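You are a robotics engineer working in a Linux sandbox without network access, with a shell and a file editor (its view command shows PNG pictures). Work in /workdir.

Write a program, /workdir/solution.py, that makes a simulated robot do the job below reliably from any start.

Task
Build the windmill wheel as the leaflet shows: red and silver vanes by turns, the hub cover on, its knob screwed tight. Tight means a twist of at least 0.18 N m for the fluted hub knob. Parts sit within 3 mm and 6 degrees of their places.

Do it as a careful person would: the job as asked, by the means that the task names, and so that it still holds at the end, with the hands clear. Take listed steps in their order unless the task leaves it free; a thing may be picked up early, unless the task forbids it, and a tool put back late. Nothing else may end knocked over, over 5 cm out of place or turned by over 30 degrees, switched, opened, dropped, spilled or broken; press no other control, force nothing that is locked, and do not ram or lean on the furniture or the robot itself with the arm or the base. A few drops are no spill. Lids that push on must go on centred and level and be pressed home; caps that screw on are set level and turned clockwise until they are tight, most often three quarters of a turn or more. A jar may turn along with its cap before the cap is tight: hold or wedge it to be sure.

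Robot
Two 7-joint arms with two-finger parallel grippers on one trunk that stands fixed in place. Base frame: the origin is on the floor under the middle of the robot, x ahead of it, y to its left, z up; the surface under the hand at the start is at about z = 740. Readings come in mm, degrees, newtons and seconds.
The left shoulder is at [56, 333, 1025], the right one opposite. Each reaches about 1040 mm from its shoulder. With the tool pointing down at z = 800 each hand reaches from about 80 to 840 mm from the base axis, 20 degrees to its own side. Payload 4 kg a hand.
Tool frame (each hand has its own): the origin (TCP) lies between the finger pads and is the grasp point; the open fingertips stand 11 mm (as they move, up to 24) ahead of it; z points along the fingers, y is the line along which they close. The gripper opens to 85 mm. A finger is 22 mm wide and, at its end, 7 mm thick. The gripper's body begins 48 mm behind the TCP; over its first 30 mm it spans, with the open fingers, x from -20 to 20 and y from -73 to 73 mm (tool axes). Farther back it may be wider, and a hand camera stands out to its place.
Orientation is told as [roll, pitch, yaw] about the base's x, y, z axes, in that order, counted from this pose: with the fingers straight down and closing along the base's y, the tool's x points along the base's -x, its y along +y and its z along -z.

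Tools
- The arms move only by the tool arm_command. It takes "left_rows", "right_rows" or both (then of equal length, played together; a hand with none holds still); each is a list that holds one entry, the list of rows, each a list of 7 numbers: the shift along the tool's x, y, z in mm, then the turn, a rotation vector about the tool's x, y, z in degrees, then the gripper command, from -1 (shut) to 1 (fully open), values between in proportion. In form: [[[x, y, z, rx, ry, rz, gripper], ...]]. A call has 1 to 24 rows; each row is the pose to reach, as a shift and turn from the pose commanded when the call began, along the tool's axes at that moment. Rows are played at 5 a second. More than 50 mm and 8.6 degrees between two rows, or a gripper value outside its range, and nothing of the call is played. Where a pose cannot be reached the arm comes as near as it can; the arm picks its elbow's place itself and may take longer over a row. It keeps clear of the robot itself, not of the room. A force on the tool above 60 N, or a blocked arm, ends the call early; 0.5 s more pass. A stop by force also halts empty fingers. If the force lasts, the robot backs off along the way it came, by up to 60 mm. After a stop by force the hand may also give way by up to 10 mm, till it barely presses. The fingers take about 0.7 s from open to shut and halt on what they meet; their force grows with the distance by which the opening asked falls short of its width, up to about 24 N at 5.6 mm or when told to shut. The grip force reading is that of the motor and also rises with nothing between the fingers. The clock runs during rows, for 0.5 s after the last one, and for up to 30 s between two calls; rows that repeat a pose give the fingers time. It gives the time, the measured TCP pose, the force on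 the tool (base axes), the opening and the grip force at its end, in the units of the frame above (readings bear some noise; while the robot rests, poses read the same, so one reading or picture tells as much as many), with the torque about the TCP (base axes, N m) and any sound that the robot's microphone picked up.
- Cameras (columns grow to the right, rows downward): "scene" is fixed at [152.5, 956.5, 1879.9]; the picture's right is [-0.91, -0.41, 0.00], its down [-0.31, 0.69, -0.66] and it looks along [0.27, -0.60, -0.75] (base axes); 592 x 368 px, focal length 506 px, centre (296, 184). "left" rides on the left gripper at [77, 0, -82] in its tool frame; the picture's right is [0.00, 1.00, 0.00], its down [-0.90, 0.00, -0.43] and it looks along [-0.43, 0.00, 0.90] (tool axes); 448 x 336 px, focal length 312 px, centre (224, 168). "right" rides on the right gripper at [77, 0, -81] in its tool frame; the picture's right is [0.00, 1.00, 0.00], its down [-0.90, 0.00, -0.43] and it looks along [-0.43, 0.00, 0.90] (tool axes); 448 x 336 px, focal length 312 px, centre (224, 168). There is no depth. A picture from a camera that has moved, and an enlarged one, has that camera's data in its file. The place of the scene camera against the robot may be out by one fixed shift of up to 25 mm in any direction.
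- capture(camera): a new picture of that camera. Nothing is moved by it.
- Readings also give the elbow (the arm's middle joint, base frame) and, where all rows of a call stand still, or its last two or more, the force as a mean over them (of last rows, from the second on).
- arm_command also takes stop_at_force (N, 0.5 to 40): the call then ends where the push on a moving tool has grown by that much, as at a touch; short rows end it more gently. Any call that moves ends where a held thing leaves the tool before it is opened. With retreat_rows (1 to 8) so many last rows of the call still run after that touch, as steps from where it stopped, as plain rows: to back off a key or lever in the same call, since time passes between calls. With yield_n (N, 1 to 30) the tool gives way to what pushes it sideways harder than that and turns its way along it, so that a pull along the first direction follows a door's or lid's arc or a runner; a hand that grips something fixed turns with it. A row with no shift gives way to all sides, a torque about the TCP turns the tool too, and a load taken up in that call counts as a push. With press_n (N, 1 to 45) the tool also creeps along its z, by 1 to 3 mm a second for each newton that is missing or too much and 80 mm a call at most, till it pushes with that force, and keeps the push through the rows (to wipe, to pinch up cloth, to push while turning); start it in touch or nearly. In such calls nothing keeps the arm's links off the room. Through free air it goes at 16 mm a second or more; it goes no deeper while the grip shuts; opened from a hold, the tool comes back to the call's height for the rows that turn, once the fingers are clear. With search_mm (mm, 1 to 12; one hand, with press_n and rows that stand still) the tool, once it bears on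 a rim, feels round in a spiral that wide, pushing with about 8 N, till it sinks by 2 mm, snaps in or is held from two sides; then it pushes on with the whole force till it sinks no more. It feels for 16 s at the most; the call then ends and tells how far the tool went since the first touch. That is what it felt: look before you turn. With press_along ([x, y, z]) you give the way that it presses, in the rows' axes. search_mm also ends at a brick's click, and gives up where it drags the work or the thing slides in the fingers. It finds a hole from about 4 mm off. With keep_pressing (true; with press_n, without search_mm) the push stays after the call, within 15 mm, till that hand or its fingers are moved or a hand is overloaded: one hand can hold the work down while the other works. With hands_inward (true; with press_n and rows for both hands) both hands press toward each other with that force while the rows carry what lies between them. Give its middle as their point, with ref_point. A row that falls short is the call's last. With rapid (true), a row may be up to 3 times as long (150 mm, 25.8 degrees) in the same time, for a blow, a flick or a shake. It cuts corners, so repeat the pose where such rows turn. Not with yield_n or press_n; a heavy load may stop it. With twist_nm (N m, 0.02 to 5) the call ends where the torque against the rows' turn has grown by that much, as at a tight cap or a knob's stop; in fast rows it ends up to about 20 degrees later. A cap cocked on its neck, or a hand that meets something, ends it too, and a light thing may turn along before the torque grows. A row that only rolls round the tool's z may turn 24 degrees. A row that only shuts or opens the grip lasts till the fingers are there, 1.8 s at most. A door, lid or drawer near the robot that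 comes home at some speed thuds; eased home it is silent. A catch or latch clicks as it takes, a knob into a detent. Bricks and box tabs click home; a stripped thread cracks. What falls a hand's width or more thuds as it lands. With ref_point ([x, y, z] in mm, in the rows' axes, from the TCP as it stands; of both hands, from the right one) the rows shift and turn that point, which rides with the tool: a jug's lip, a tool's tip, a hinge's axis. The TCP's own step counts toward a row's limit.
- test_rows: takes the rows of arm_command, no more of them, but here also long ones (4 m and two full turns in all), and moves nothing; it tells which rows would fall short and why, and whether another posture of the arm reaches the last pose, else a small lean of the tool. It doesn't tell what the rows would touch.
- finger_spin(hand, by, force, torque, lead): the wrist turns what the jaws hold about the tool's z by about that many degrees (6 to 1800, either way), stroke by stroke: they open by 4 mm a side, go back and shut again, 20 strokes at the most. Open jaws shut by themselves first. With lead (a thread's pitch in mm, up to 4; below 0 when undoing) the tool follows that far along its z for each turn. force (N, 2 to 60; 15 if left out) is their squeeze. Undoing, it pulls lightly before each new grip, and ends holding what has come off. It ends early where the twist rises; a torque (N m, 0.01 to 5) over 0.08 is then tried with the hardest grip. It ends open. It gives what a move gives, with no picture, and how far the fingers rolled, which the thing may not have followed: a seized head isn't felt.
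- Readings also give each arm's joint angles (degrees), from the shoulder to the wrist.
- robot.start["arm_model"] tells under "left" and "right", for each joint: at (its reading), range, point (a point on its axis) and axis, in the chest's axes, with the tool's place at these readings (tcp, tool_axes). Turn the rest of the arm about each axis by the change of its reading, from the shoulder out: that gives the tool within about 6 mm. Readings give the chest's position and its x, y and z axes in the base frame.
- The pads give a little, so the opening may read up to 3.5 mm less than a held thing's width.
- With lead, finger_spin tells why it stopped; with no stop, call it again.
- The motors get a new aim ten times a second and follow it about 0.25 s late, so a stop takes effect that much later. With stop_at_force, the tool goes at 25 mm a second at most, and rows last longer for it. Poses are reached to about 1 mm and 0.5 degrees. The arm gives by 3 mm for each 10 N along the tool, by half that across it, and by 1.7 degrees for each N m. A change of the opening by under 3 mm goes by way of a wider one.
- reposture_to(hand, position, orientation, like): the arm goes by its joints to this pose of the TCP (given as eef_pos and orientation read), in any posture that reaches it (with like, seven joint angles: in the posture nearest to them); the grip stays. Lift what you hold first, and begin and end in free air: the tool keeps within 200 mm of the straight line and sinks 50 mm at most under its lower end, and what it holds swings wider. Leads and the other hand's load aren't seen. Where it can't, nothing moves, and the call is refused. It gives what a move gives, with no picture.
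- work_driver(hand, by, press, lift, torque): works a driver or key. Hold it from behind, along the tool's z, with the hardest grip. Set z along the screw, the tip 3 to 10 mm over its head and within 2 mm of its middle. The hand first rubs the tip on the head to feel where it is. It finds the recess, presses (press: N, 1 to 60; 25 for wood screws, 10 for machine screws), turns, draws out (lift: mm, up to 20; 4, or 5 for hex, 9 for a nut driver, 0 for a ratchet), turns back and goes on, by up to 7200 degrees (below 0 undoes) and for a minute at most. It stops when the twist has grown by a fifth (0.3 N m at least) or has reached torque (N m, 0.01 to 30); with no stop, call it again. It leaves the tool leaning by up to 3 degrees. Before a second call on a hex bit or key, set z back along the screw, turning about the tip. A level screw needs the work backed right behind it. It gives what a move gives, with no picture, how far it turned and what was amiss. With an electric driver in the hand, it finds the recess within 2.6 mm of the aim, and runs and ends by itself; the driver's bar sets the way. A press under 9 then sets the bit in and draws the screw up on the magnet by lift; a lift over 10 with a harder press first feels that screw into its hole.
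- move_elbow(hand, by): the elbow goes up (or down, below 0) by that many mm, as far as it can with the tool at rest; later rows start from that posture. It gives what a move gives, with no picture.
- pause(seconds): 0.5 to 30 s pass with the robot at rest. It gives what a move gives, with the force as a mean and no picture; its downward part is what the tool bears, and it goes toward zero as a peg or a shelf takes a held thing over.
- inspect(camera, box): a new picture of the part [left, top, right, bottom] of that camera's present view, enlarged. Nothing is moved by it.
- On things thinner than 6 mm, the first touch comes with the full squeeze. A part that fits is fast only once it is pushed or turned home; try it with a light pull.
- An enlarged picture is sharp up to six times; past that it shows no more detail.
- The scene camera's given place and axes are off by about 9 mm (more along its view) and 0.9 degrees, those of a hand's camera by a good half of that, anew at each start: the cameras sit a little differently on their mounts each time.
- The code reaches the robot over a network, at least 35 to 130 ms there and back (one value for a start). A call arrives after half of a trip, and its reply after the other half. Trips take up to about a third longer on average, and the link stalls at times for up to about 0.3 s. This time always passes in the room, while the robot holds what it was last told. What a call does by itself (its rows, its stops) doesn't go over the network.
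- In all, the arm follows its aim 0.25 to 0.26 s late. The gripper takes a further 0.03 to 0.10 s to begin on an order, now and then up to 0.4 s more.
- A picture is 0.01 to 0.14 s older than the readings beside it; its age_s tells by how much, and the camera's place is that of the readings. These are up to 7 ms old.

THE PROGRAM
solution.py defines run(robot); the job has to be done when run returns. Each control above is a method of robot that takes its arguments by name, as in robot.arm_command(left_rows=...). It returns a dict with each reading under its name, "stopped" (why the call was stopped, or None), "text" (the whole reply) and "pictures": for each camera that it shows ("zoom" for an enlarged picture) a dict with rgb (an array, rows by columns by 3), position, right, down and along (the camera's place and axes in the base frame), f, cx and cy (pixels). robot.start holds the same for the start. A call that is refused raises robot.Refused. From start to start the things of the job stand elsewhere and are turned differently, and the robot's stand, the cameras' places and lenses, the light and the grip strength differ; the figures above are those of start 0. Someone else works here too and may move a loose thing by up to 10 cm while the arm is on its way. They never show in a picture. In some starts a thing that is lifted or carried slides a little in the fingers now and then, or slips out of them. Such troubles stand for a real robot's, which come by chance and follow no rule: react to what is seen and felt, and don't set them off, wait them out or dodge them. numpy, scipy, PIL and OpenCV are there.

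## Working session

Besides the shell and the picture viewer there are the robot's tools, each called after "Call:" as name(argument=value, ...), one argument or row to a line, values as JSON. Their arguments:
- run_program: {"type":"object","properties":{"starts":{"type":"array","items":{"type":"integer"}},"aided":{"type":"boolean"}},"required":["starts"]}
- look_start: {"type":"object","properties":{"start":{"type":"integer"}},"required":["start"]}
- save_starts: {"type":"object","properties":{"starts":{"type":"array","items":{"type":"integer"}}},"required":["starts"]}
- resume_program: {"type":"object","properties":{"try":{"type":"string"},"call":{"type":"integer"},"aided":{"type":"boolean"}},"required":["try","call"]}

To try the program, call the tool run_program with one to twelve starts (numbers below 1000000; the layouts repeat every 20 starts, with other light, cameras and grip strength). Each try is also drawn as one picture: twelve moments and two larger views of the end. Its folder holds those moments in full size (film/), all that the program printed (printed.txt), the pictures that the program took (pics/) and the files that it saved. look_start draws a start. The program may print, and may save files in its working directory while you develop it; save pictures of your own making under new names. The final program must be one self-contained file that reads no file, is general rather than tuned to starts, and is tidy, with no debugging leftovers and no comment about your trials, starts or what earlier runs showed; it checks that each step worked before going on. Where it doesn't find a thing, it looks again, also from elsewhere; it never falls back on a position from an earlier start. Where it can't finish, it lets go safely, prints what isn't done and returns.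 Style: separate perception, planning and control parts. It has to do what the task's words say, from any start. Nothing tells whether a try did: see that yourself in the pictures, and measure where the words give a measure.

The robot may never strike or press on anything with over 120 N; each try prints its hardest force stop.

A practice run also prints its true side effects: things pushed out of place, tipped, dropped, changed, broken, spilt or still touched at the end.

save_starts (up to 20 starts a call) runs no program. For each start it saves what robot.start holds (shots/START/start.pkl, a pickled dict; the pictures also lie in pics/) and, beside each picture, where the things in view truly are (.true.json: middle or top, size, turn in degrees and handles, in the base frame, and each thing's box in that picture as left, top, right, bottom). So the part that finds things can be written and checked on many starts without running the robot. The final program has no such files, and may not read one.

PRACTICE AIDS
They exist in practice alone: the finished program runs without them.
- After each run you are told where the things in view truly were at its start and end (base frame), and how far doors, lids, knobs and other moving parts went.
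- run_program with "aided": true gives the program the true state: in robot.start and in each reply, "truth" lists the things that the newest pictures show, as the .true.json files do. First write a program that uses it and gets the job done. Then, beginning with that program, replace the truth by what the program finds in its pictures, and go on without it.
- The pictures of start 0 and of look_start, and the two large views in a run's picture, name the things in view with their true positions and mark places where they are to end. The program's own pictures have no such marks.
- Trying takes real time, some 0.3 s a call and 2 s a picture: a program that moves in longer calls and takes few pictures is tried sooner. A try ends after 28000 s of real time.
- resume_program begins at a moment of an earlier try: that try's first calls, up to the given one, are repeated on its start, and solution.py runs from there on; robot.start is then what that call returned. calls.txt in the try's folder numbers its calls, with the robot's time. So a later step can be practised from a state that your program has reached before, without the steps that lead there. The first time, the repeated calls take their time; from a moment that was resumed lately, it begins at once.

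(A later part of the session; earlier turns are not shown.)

```bash
cd /workdir && sed -n 134,226p solution.py; sed -n 300,436p solution.py; sed -n 955,1010p solution.py; sed -n 1095,1106p solution.py
```

```text
# =============================================================================
# Part models
# =============================================================================

TABLE = 740.0
TRAY_FLOOR, TRAY_RIM = TABLE + 4, TABLE + 14

# Heights in the wheel count from its foot.
RING_TOP, RING_MIDDLE = 8.0, 114.0
POCKET_FLOOR, POCKET_MIDDLE, HUB_TOP = 8.0, 46.0, 16.0
COVER_SEAT, KNOB_SEAT, THREAD_START, STUD_TOP = 32.0, 52.0, 59.0, 63.0
THREAD_PITCH = 1.25

PINCH = shift(0, 0, 18)  # the place in the tool frame about which a held part can pivot
BLADE_PITCH = 14.44
BLADE = shift(0, 0, 14.5) @ turn(BLADE_PITCH * X)  # the plane of a vane's blade

# A tone tells how the inner side of an edge differs from what lies around it:
# in which colour channel, and whether it is higher (1), lower (-1) or either.
LIGHTNESS, REDNESS, YELLOWNESS = range(3)
TONES = [(LIGHTNESS, -1), (LIGHTNESS, 1), (LIGHTNESS, 0), (REDNESS, 1), (YELLOWNESS, 1),
         (YELLOWNESS, 1)]
DARK, BRIGHT, GREY, RED, WOOD, BROWN = range(len(TONES))

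# Points along edges, each with the edge's direction and its two faces' normals.
Edges = namedtuple("Edges", "points along face side tone")


@dataclass(eq=False)
class Shape:
    """The edges by which a thing is seen and the convex solids that it fills."""
    name: str
    edges: Edges
    solids: list
    spots: list = ()  # points on its faces, each with its tone
    period: float = 360.0  # the turn after which it looks the same, 0 if round
    spot_share: float = 0.45  # the share of the spots that must show in their tone
    tops: tuple = (Z,)  # the sides that may face up

    @cached_property
    def radius(self):
        return norm(self.edges.points, axis=1).max()

    @cached_property
    def middle(self):
        return (self.edges.points.min(0) + self.edges.points.max(0)) / 2

    @cached_property
    def sparse_edges(self):
        """Some of the edges that show from above."""
        thing = Thing(self, np.eye(4))
        hidden = [thing.hides(5000 * top, thing.points, -0.7) for top in self.tops]
        shown = np.flatnonzero(~np.all(hidden, axis=0))
        return select(self.edges, np.unique(shown[np.linspace(0, len(shown) - 1, 140).astype(int)]))


@dataclass(eq=False)
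class Thing:
    shape: Shape
    pose: np.ndarray

    @property
    def points(self):
        return apply(self.pose, self.shape.edges.points)

    @property
    def middle(self):
        return apply(self.pose, self.shape.middle)

    def heights_over_faces(self, points):
        local = apply(inv(self.pose), points)
        return [local @ solid[:, :3].T + solid[:, 3] for solid in self.shape.solids]

    def contains(self, points, margin=0.0):
        return np.any([h.max(-1) < margin for h in self.heights_over_faces(points)], axis=0)

    def touches(self, other, margin):
        if distance(self.pose, other.pose) > self.shape.radius + other.shape.radius + margin:
            return False
        return (self.contains(other.points, margin).any()
                or other.contains(self.points, margin).any())

    def hides(self, eye, points, margin):
        hidden = np.zeros(len(points), bool)
        for start, end in zip(self.heights_over_faces(eye), self.heights_over_faces(points)):
            start, end = start - margin, end - margin
            crossing = np.abs(start) / (np.abs(start - end) + 1e-9)
            enters = np.where(start > 0, np.where(end > 0, 2, crossing), 0).max(1)
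            leaves = np.where(end > 0, np.minimum(crossing, 1), 1).min(1)
            hidden |= enters < leaves
        return hidden




def wheel_shape():
    """The frame, with a pocket on its x axis."""
    spoke = join(edge((74, 4 * way, 6), (100, 4 * way, 6), Z, way * Y, DARK, 3) for way in (-1, 1))
    pocket = rim(rectangle(32.9, 59.3, -8.25, 8.25)[::-1], HUB_TOP, BRIGHT, 4)
    sector = join([pocket, moved(turn(22.5 * Z), spoke)])
    edges = [prism(circle(123.05, 96), 0, RING_TOP, DARK, 4),
             rim(circle(105.1, 64)[::-1], RING_TOP, DARK, 5),
             rim(circle(66.3, 16), HUB_TOP, BROWN, 3),
             *(moved(turn(45 * k * Z), sector) for k in range(8))]
    solids = [solid(circle(122, 32), 0, 5), solid(circle(66.3, 16), 0, HUB_TOP),
              solid(circle(4.3, 8), 0, STUD_TOP)]
    spots = [(HUB_TOP * Z + 22 * heading(angle), BROWN) for angle in range(0, 360, 90)]
    spots += [(RING_TOP * Z + RING_MIDDLE * heading(angle), DARK) for angle in range(22, 360, 45)]
    return Shape("wheel frame", join(edges), solids, spots, 45, 0.6)


def vane_shape(name, tone):
    """A vane, counted from the foot of its wooden block, with x along the blade."""
    block = rectangle(-11.7, 12, -6.9, 6.9)
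    tip = [(99.8 - 5.5 * share ** 2, 35.15 * share) for share in np.linspace(-1, 1, 7)]
    blade = polygon((12, -9.37), *tip, (12, 9.37))
    edges = join([prism(block, 0, 24, WOOD, 3), moved(BLADE, printed(blade, tone, 3)),
                  rim(rectangle(64.2, 72.3, -15.2, 15.2), 0, WOOD, 3, -Z)])
    solids = [solid(block, 0, 24), solid(blade, -1.05, 1.05, BLADE)]
    spots = [((x, 0, 20), WOOD) for x in (0, -6, 6)]
    spots += [(point, tone) for point in apply(BLADE, polygon((50, 0), (80, -18), (80, 18)))]
    return Shape(name, edges, solids, spots, spot_share=0.8)


def cover_shape():
    plate, boss = circle(60.1, 72), circle(16.6, 24)
    edges = [prism(plate, 0, 3.3, BRIGHT, 5), rim(boss, 20, GREY, 5),
             rim(circle(4.5, 12)[::-1], 20, BRIGHT, 3)]
    solids = [solid(plate[::3], 0, 3.3), solid(boss, 0, 20)]
    return Shape("hub cover", join(edges), solids, [(p + 3 * Z, BRIGHT) for p in circle(48, 8)], 0)


def knob_shape():
    """The knob, with one of its eight ribs on the x axis."""
    profile = ((14.5, 7.2), (16.7, 9.5), (16.6, 21.5), (11, 23.7))
    head = np.vstack([radius * heading(np.arange(0, 360, 45)) + z * Z for radius, z in profile])
    collar = np.vstack([circle(11, 16) + z * Z for z in (0, 7.2)])
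    edges = join(hull_edges(corners, DARK, 2) for corners in (head, collar))
    spots = [(point + 17 * Z, DARK) for point in circle(9, 4)]
    return Shape("knob", edges, [hull_solid(head), hull_solid(collar)], spots, 45, tops=(Z, X))


def leaflet_shape():
    """The leaning sheet, counted from the middle of its foot, with x to its back."""
    sheet = rectangle(-210, 210, 0, 297)
    figures = [(126, 63, 52, 52), (-25, 69, 58, 44), (-152, 187, 45, 34)]
    edges = [printed(sheet, BRIGHT, 10)]
    edges += [printed(circle(1, 24) * (a, b, 0) + (x, y, 0), DARK, 20) for x, y, a, b in figures]
    leaning = turn(-90 * Z) @ turn(63 * X)
    profile = polygon((0, 0), (193, 0), (135, 265))
    spots = [(point, BRIGHT) for point in apply(leaning, grid([-190, -90, 60, 190], [22], [0]))]
    return Shape("leaflet", moved(leaning, join(edges)), [solid(profile, -210, 210, turn(90 * X))],
                 spots)


def assembly_shape(things):
    """Several things as one shape, with what can be seen of them from above."""
    def uncovered(points, owner):
        hidden = [thing.hides(5000 * Z, points, 1) for thing in things if thing is not owner]
        return ~np.any(hidden, axis=0)

    edges = [select(moved(thing.pose, thing.shape.edges), uncovered(thing.points, thing))
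             for thing in things]
    spots = [(apply(thing.pose, point), tone)
             for thing in things for point, tone in thing.shape.spots[::3]
             if uncovered(apply(thing.pose, [point]), thing)[0]]
    solids = [faces @ inv(thing.pose) for thing in things for faces in thing.shape.solids]
    return Shape("wheel", join(edges), solids, spots, spot_share=0.75)


def rolled(angle):
    """A vane's turn about the long axis of its block."""
    return turn_about(12 * Z, angle * X)


def tipped(angle):
    """The knob's turn about the middle of its head."""
    return turn_about(15.5 * Z, -angle * Y)


def is_upside_down(part):
    return part.shape in VANES and tilt_of(part.pose) > 90


def is_toppled(part):
    return part.shape is KNOB and tilt_of(part.pose) > 45


def gripping_frame(part):
    """A part's pose as far as it matters to the fingers."""
    if is_toppled(part):
        return part.pose @ turn(bearing(part.pose[2]) * Z)
    return part.pose @ rolled(180) if is_upside_down(part) else part.pose


def sagged(load):
    """A held part, in the tool frame, as it would hang after a bad slide in the fingers."""
    slide = shift(0, 0, 8) @ turn(-0.62 * load.middle[0] * Y)
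    return Thing(load.shape, PINCH @ slide @ inv(PINCH) @ load.pose)


def fingertip(opening):
    """How far the fingertips stand ahead of the TCP."""
    return np.interp(opening, [21, 42, 64, 85], [24, 22.2, 18, 10.8])


@lru_cache(maxsize=None)
def hand_shape(opening, with_body=True):
    """The gripper in its tool frame, from profiles in the plane of the fingers."""
    gap, tip = opening / 2, fingertip(opening)
    pad = rectangle(gap, gap + 7.5, tip - 38, tip)
    back = polygon((gap + 5, tip - 50), (gap + 25, tip - 50), (gap + 13, tip - 19),
                   (gap + 5, tip - 19))
    links = polygon((5, -85), (55 + gap / 2.4, -85), (gap + 33, tip - 52), (gap + 14, tip - 37),
                    (gap + 1, tip - 37))
    profiles = [(outline * (way, 1, 1), -half, half) for way in (-1, 1)
                for outline, half in ((pad, 11), (back, 10), (links, 20))]
    if with_body:
        profiles += [(rectangle(-46, 46, -330, -78), -46, 46),
                     (rectangle(-52, 52, -125, -70), 46, 104)]
    upright = make_pose(axes=np.column_stack([Y, Z, X]))
    edges = moved(upright, join(prism(*profile, DARK, 8) for profile in profiles))
    return Shape("hand", edges, [solid(*profile, upright) for profile in profiles])


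WHEEL, COVER, KNOB, LEAFLET = wheel_shape(), cover_shape(), knob_shape(), leaflet_shape()
SILVER_VANE, RED_VANE = vane_shape("silver vane", GREY), vane_shape("red vane", RED)
VANES = (SILVER_VANE, RED_VANE)
PARTS = (*VANES, COVER, KNOB)  # in the leaflet's order

                       for spread in (SEATED, LYING))
        return (level.support > max(free.support - 0.2, 0.45)
                and has_its_colour(view, seat.shape, level.pose)
                and not shows_other_face(view, target, self.things(seat))
                and norm(Thing(seat.shape, level.pose).middle - target.middle) < 2.5)


def measure_load(view, tool, load):
    """Where a held part sits in the tool frame, or None if the picture does not tell.

    It is taken to have slid far only if that fits the picture clearly better.
    """
    best, support = None, 0.45
    for guess in (load, sagged(load), sagged(sagged(load))):
        found = best_fit(load.shape, tool @ PINCH, [view], [], IN_FINGERS, inv(PINCH) @ guess.pose)
        if found.support > support and found.count > 10:
            best, support = inv(tool) @ found.pose, found.support + 0.05
    return best

# =============================================================================
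# Planning
# =============================================================================

SIDES = {"left": 1, "right": -1}
SHOULDERS = {side: np.array([60, 330 * sign, 1025]) for side, sign in SIDES.items()}
UPPER_ARM, FOREARM, WRIST_TO_TCP = 420.8, 314.4, 309.5
CAMERA_PLACE, CAMERA_TILT = np.array([77, 0, -82]), 25.5
ARM_GAP = 160  # between the middle lines of the two arms
CLEAR_HEIGHT = TABLE + STUD_TOP + 10  # whatever travels stays above this
SAG_ROOM = 33  # so much lower, there is nothing to meet but the stud and the leaflet
MOST_PITCH = 55  # of a hand that sets something on the table
DETOUR_COST = 8  # of laying a part down on its way, against how awkward a grip is

# How a part is gripped: its width there, the openings for taking it and for
# letting it go, and where the fingertips lie in the part's frame.
Grip = namedtuple("Grip", "width taking leaving tips")
GRIPS = {SILVER_VANE: Grip(14, 30, 20, (-1.5, 0, 12)), RED_VANE: Grip(14, 30, 20, (-1.5, 0, 12)),
         COVER: Grip(33, 52, 46, (0, 0, 7)), KNOB: Grip(32, 48, 46, (0, 0, 10))}
BLADE_OPENING = 38  # for taking a vane by its blade
CROSSWISE_OPENING = 36  # for taking a vane that lies on its side
ROLLING_OPENING = 55  # lets a vane's block roll between the fingers

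# The hand has to find `room` around it at `tool`, with its fingers at `opening`.
Choice = namedtuple("Choice", "cost tool opening room")
NO_CHOICE = Choice(np.inf, None, None, None)
# Unless the grip lets it go `home`, the part is only laid down at a better place.
Transfer = namedtuple("Transfer", "cost side part seat grip home")
# `tool` holds a vane out; `sweep` lists the poses of the other tool in the vane's frame.
Turning = namedtuple("Turning", "tool sweep")
# `grip` and `rest` are the two tools in the wheel's frame.
Screwing = namedtuple("Screwing", "turner grip stroke holder rest")


def other_side(side):
    return "left" if side == "right" else "right"



def lowest_point(things):
    return min(thing.points[:, 2].min() for thing in things)


def is_free(things, obstacles, margin=1.0):
    """Whether nothing touches; the leaflet and the other hand are given a wider berth."""
    return not any(thing.touches(other, 12 if other.shape.name in ("leaflet", "hand") else margin)
                   for thing in things for other in obstacles)
```

```bash
cd /workdir && cp solution.py bak/final_s11_solution.py && cat > solution.py <<'E'
def run(robot):
    s = robot.start
    print({k: s.get(k) for k in ("time", "right_eef_pos", "right_orientation", "right_contact_force", "right_gripper_width", "stopped")})
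    for cam in ("right", "scene"):
        r = robot.capture(camera=cam)
        for t in r.get("truth", []):
            if "frame" in t["name"] or ("silver" in t["name"] and abs(t["centre"][1]) < 260):
                print(cam, t["name"], t["centre"], t.get("yaw"), t.get("tilt"))
E
```

```text
(no output)
```

Call:
resume_program(
  try="039_start4004",
  call=47,
  aided=true,
)

```text
start 4004: the program ran to its end; ended at 122 s after 2 calls; force stops 0; side effects: mill vane6 is still touched; picture: runs/040_start4004/film.png
truly, at the start (base frame, mm): windmill wheel frame middle [579.0, 61.0, 771.0], turned -16.0 degrees; silver windmill vane middle [529.0, 535.0, 756.0], turned 92.0 degrees; red windmill vane middle [526.0, 332.0, 756.0], turned -6.0 degrees; silver windmill vane middle [535.0, 415.0, 756.0], turned -6.0 degrees; red windmill vane middle [585.0, -157.0, 756.0], turned 3.0 degrees; silver windmill vane middle [691.0, 482.0, 756.0], turned -6.0 degrees; red windmill vane middle [682.0, 399.0, 756.0], turned -6.0 degrees; silver windmill vane middle [536.0, -363.0, 756.0], turned 8.0 degrees; red windmill vane middle [524.0, -280.0, 756.0], turned 8.0 degrees; windmill hub cover middle [687.0, -280.0, 754.0], turned 132.0 degrees; fluted hub knob middle [644.0, 311.0, 756.0], turned -117.0 degrees; windmill vane tray middle [613.0, 407.0, 747.0], turned -96.0 degrees; windmill parts tray middle [602.0, -269.0, 747.0], turned -82.0 degrees
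truly, at the end (base frame, mm): windmill wheel frame middle [579.0, 61.0, 771.0], turned -16.0 degrees; silver windmill vane middle [529.0, 535.0, 756.0], turned 92.0 degrees; red windmill vane middle [526.0, 332.0, 756.0], turned -6.0 degrees; silver windmill vane middle [535.0, 415.0, 756.0], turned -6.0 degrees; red windmill vane middle [586.0, -151.0, 756.0], turned 2.0 degrees; silver windmill vane middle [691.0, 482.0, 756.0], turned -6.0 degrees; red windmill vane middle [682.0, 399.0, 756.0], turned -6.0 degrees; silver windmill vane middle [508.0, 82.0, 796.0], turned 161.0 degrees; red windmill vane middle [525.0, -282.0, 756.0], turned 11.0 degrees; windmill hub cover middle [687.0, -280.0, 754.0], turned 132.0 degrees; fluted hub knob middle [644.0, 311.0, 756.0], turned -117.0 degrees; windmill vane tray middle [613.0, 407.0, 747.0], turned -96.0 degrees; windmill parts tray middle [602.0, -269.0, 747.0], turned -82.0 degrees; windmill leaflet middle [948.0, 100.0, 873.0], turned -90.0 degrees
{'time': 121.5, 'right_eef_pos': [535.9, 71.8, 861.9], 'right_orientation': [-0.1, 0.2, -15.7], 'right_contact_force': [0.2, 0.2, -0.1], 'right_gripper_width': 14.0, 'stopped': None}
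right windmill wheel frame [579.0, 61.0, 771.0] -16.0 0
right silver windmill vane [508.0, 82.0, 796.0] 161.0 47
scene windmill wheel frame [579.0, 61.0, 771.0] -16.0 0
scene silver windmill vane [508.0, 82.0, 796.0] 161.0 46
```

Call:
resume_program(
  try="039_start4004",
  call=49,
  aided=true,
)

```text
start 4004: the program ran to its end; ended at 129 s after 2 calls; force stops 0; side effects: mill vane6 is still touched; picture: runs/041_start4004/film.png
truly, at the start (base frame, mm): windmill wheel frame middle [579.0, 61.0, 771.0], turned -16.0 degrees; silver windmill vane middle [529.0, 535.0, 756.0], turned 92.0 degrees; red windmill vane middle [526.0, 332.0, 756.0], turned -6.0 degrees; silver windmill vane middle [535.0, 415.0, 756.0], turned -6.0 degrees; red windmill vane middle [585.0, -157.0, 756.0], turned 3.0 degrees; silver windmill vane middle [691.0, 482.0, 756.0], turned -6.0 degrees; red windmill vane middle [682.0, 399.0, 756.0], turned -6.0 degrees; silver windmill vane middle [536.0, -363.0, 756.0], turned 8.0 degrees; red windmill vane middle [524.0, -280.0, 756.0], turned 8.0 degrees; windmill hub cover middle [687.0, -280.0, 754.0], turned 132.0 degrees; fluted hub knob middle [644.0, 311.0, 756.0], turned -117.0 degrees; windmill vane tray middle [613.0, 407.0, 747.0], turned -96.0 degrees; windmill parts tray middle [602.0, -269.0, 747.0], turned -82.0 degrees
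truly, at the end (base frame, mm): windmill wheel frame middle [579.0, 61.0, 771.0], turned -16.0 degrees; silver windmill vane middle [529.0, 535.0, 756.0], turned 92.0 degrees; red windmill vane middle [526.0, 332.0, 756.0], turned -6.0 degrees; silver windmill vane middle [535.0, 415.0, 756.0], turned -6.0 degrees; red windmill vane middle [586.0, -151.0, 756.0], turned 2.0 degrees; silver windmill vane middle [691.0, 482.0, 756.0], turned -6.0 degrees; red windmill vane middle [682.0, 399.0, 756.0], turned -6.0 degrees; silver windmill vane middle [643.0, 222.0, 820.0], turned 1.0 degrees; red windmill vane middle [525.0, -282.0, 756.0], turned 11.0 degrees; windmill hub cover middle [687.0, -280.0, 754.0], turned 132.0 degrees; fluted hub knob middle [644.0, 311.0, 756.0], turned -117.0 degrees; windmill vane tray middle [613.0, 407.0, 747.0], turned -96.0 degrees; windmill leaflet middle [948.0, 100.0, 873.0], turned -90.0 degrees
{'time': 129.2, 'right_eef_pos': [579.4, 219.8, 853.8], 'right_orientation': [-1.7, 37.9, -177.9], 'right_contact_force': [-0.1, -0.2, 0.4], 'right_gripper_width': 14.1, 'stopped': None}
right windmill wheel frame [579.0, 61.0, 771.0] -16.0 0
right silver windmill vane [643.0, 222.0, 820.0] 1.0 9
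scene windmill wheel frame [579.0, 61.0, 771.0] -16.0 0
scene silver windmill vane [643.0, 222.0, 820.0] 1.0 9
```

Call:
resume_program(
  try="039_start4004",
  call=53,
  aided=true,
)

```text
start 4004: the program ran to its end; ended at 137 s after 2 calls; force stops 0; side effects: none; picture: runs/042_start4004/film.png
truly, at the start (base frame, mm): windmill wheel frame middle [579.0, 61.0, 771.0], turned -16.0 degrees; silver windmill vane middle [529.0, 535.0, 756.0], turned 92.0 degrees; red windmill vane middle [526.0, 332.0, 756.0], turned -6.0 degrees; silver windmill vane middle [535.0, 415.0, 756.0], turned -6.0 degrees; red windmill vane middle [585.0, -157.0, 756.0], turned 3.0 degrees; silver windmill vane middle [691.0, 482.0, 756.0], turned -6.0 degrees; red windmill vane middle [682.0, 399.0, 756.0], turned -6.0 degrees; silver windmill vane middle [536.0, -363.0, 756.0], turned 8.0 degrees; red windmill vane middle [524.0, -280.0, 756.0], turned 8.0 degrees; windmill hub cover middle [687.0, -280.0, 754.0], turned 132.0 degrees; fluted hub knob middle [644.0, 311.0, 756.0], turned -117.0 degrees; windmill vane tray middle [613.0, 407.0, 747.0], turned -96.0 degrees; windmill parts tray middle [602.0, -269.0, 747.0], turned -82.0 degrees
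truly, at the end (base frame, mm): windmill wheel frame middle [579.0, 61.0, 771.0], turned -16.0 degrees; silver windmill vane middle [529.0, 535.0, 756.0], turned 92.0 degrees; red windmill vane middle [526.0, 332.0, 756.0], turned -6.0 degrees; silver windmill vane middle [535.0, 415.0, 756.0], turned -6.0 degrees; red windmill vane middle [586.0, -151.0, 756.0], turned 2.0 degrees; silver windmill vane middle [691.0, 482.0, 756.0], turned -6.0 degrees; red windmill vane middle [682.0, 399.0, 756.0], turned -6.0 degrees; silver windmill vane middle [645.0, 223.0, 752.0], turned 3.0 degrees; red windmill vane middle [525.0, -282.0, 756.0], turned 11.0 degrees; windmill hub cover middle [687.0, -280.0, 754.0], turned 132.0 degrees; fluted hub knob middle [644.0, 311.0, 756.0], turned -117.0 degrees; windmill vane tray middle [613.0, 407.0, 747.0], turned -96.0 degrees; windmill leaflet middle [948.0, 100.0, 873.0], turned -90.0 degrees
{'time': 137.2, 'right_eef_pos': [578.3, 219.7, 859.2], 'right_orientation': [-1.7, 38.5, -178.0], 'right_contact_force': [-0.2, -0.2, 0.6], 'right_gripper_width': 20.1, 'stopped': None}
right windmill wheel frame [579.0, 61.0, 771.0] -16.0 0
right silver windmill vane [645.0, 223.0, 752.0] 3.0 0
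scene windmill wheel frame [579.0, 61.0, 771.0] -16.0 0
scene silver windmill vane [645.0, 223.0, 752.0] 3.0 0
```

Call:
resume_program(
  try="039_start4004",
  call=54,
  aided=true,
)

```text
start 4004: the program ran to its end; ended at 144 s after 2 calls; force stops 0; side effects: none; picture: runs/043_start4004/film.png
truly, at the start (base frame, mm): windmill wheel frame middle [579.0, 61.0, 771.0], turned -16.0 degrees; silver windmill vane middle [529.0, 535.0, 756.0], turned 92.0 degrees; red windmill vane middle [526.0, 332.0, 756.0], turned -6.0 degrees; silver windmill vane middle [535.0, 415.0, 756.0], turned -6.0 degrees; red windmill vane middle [585.0, -157.0, 756.0], turned 3.0 degrees; silver windmill vane middle [691.0, 482.0, 756.0], turned -6.0 degrees; red windmill vane middle [682.0, 399.0, 756.0], turned -6.0 degrees; silver windmill vane middle [536.0, -363.0, 756.0], turned 8.0 degrees; red windmill vane middle [524.0, -280.0, 756.0], turned 8.0 degrees; windmill hub cover middle [687.0, -280.0, 754.0], turned 132.0 degrees; fluted hub knob middle [644.0, 311.0, 756.0], turned -117.0 degrees; windmill vane tray middle [613.0, 407.0, 747.0], turned -96.0 degrees; windmill parts tray middle [602.0, -269.0, 747.0], turned -82.0 degrees
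truly, at the end (base frame, mm): windmill wheel frame middle [679.0, 55.0, 771.0], turned -17.0 degrees; silver windmill vane middle [529.0, 535.0, 756.0], turned 92.0 degrees; red windmill vane middle [526.0, 332.0, 756.0], turned -6.0 degrees; silver windmill vane middle [535.0, 415.0, 756.0], turned -6.0 degrees; red windmill vane middle [586.0, -151.0, 756.0], turned 2.0 degrees; silver windmill vane middle [691.0, 482.0, 756.0], turned -6.0 degrees; red windmill vane middle [682.0, 399.0, 756.0], turned -6.0 degrees; silver windmill vane middle [645.0, 223.0, 752.0], turned 3.0 degrees; red windmill vane middle [525.0, -282.0, 756.0], turned 11.0 degrees; windmill hub cover middle [687.0, -280.0, 754.0], turned 132.0 degrees; fluted hub knob middle [644.0, 311.0, 756.0], turned -117.0 degrees; windmill vane tray middle [613.0, 407.0, 747.0], turned -96.0 degrees; windmill parts tray middle [602.0, -269.0, 747.0], turned -82.0 degrees
{'time': 143.6, 'right_eef_pos': [397.7, -520.8, 957.6], 'right_orientation': [-0.2, 0.3, 180.0], 'right_contact_force': [-0.2, -0.2, 0.6], 'right_gripper_width': 20.1, 'stopped': None}
right windmill wheel frame [679.0, 55.0, 771.0] -17.0 0
right silver windmill vane [645.0, 223.0, 752.0] 3.0 0
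scene windmill wheel frame [679.0, 55.0, 771.0] -17.0 0
scene silver windmill vane [645.0, 223.0, 752.0] 3.0 0
```

Call:
resume_program(
  try="039_start4004",
  call=55,
  aided=true,
)

```text
start 4004: the program ran to its end; ended at 147 s after 2 calls; force stops 0; side effects: none; picture: runs/044_start4004/film.png
truly, at the start (base frame, mm): windmill wheel frame middle [579.0, 61.0, 771.0], turned -16.0 degrees; silver windmill vane middle [529.0, 535.0, 756.0], turned 92.0 degrees; red windmill vane middle [526.0, 332.0, 756.0], turned -6.0 degrees; silver windmill vane middle [535.0, 415.0, 756.0], turned -6.0 degrees; red windmill vane middle [585.0, -157.0, 756.0], turned 3.0 degrees; silver windmill vane middle [691.0, 482.0, 756.0], turned -6.0 degrees; red windmill vane middle [682.0, 399.0, 756.0], turned -6.0 degrees; silver windmill vane middle [536.0, -363.0, 756.0], turned 8.0 degrees; red windmill vane middle [524.0, -280.0, 756.0], turned 8.0 degrees; windmill hub cover middle [687.0, -280.0, 754.0], turned 132.0 degrees; fluted hub knob middle [644.0, 311.0, 756.0], turned -117.0 degrees; windmill vane tray middle [613.0, 407.0, 747.0], turned -96.0 degrees; windmill parts tray middle [602.0, -269.0, 747.0], turned -82.0 degrees
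truly, at the end (base frame, mm): windmill wheel frame middle [679.0, 55.0, 771.0], turned -17.0 degrees; silver windmill vane middle [529.0, 535.0, 756.0], turned 92.0 degrees; red windmill vane middle [526.0, 332.0, 756.0], turned -6.0 degrees; silver windmill vane middle [535.0, 415.0, 756.0], turned -6.0 degrees; red windmill vane middle [586.0, -151.0, 756.0], turned 2.0 degrees; silver windmill vane middle [691.0, 482.0, 756.0], turned -6.0 degrees; red windmill vane middle [682.0, 399.0, 756.0], turned -6.0 degrees; silver windmill vane middle [645.0, 223.0, 752.0], turned 3.0 degrees; windmill hub cover middle [687.0, -280.0, 754.0], turned 132.0 degrees; fluted hub knob middle [644.0, 311.0, 756.0], turned -117.0 degrees; windmill vane tray middle [613.0, 407.0, 747.0], turned -96.0 degrees; windmill leaflet middle [948.0, 100.0, 873.0], turned -90.0 degrees; windmill parts tray middle [602.0, -269.0, 747.0], turned -82.0 degrees
{'time': 146.6, 'right_eef_pos': [397.6, -521.0, 957.7], 'right_orientation': [-0.1, 0.3, -180.0], 'right_contact_force': [-0.2, -0.2, 0.6], 'right_gripper_width': 19.7, 'stopped': None}
right windmill wheel frame [679.0, 55.0, 771.0] -17.0 0
right silver windmill vane [645.0, 223.0, 752.0] 3.0 0
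scene windmill wheel frame [679.0, 55.0, 771.0] -17.0 0
scene silver windmill vane [645.0, 223.0, 752.0] 3.0 0
```

```bash
cd /workdir && cp bak/final_s11_solution.py solution.py && cmp solution.py runs/039_start4004/solution.py && cmp solution.py runs/038_start3011/solution.py && echo identical && python -c "import solution; print(callable(solution.run))"; rm -rf __pycache__; wc -l solution.py; for d in runs/038_* runs/039_*; do echo "== $d"; cat $d/printed.txt; done
```

```text
identical
True
2072 solution.py
== runs/038_start3011
The windmill wheel is built and its knob is tight.
== runs/038_start3012
The windmill wheel is built and its knob is tight.
== runs/038_start3013
The windmill wheel is built and its knob is tight.
== runs/038_start3014
The windmill wheel is built and its knob is tight.
== runs/038_start3015
The windmill wheel is built and its knob is tight.
== runs/038_start3016
Setback: the silver vane does not lie where it was seen before
The windmill wheel is built and its knob is tight.
== runs/038_start3017
The windmill wheel is built and its knob is tight.
== runs/038_start3018
The windmill wheel is built and its knob is tight.
== runs/038_start3019
Setback: the red vane does not lie where it was seen before
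The windmill wheel is built and its knob is tight.
== runs/038_start3020
Setback: the red vane does not lie where it was seen before
Setback: the hub cover is caught on something
Setback: the hub cover is caught on something
Setback: the hub cover is caught on something
Not done: the hub cover; setting the knob on; screwing the knob tight; the last check
== runs/039_start4001
Setback: the silver vane has left the left hand
Setback: the red vane does not lie where it was seen before
The windmill wheel is built and its knob is tight.
== runs/039_start4002
The windmill wheel is built and its knob is tight.
== runs/039_start4003
The windmill wheel is built and its knob is tight.
== runs/039_start4004
Setback: the silver vane cannot be brought over its seat
Setback: the wheel frame is not seen where it was
Setback: the red vane cannot be brought over its seat
The windmill wheel is built and its knob is tight.
== runs/039_start4005
The windmill wheel is built and its knob is tight.
== runs/039_start4006
Setback: the silver vane does not lie where it was seen before
The windmill wheel is built and its knob is tight.
== runs/039_start4007
The windmill wheel is built and its knob is tight.
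== runs/039_start4008
Setback: the red vane does not lie where it was seen before
The windmill wheel is built and its knob is tight.
== runs/039_start4009
The windmill wheel is built and its knob is tight.
== runs/039_start4010
Setback: the silver vane has left the left hand
Setback: the silver vane does not lie where it was seen before
The windmill wheel is built and its knob is tight.
```

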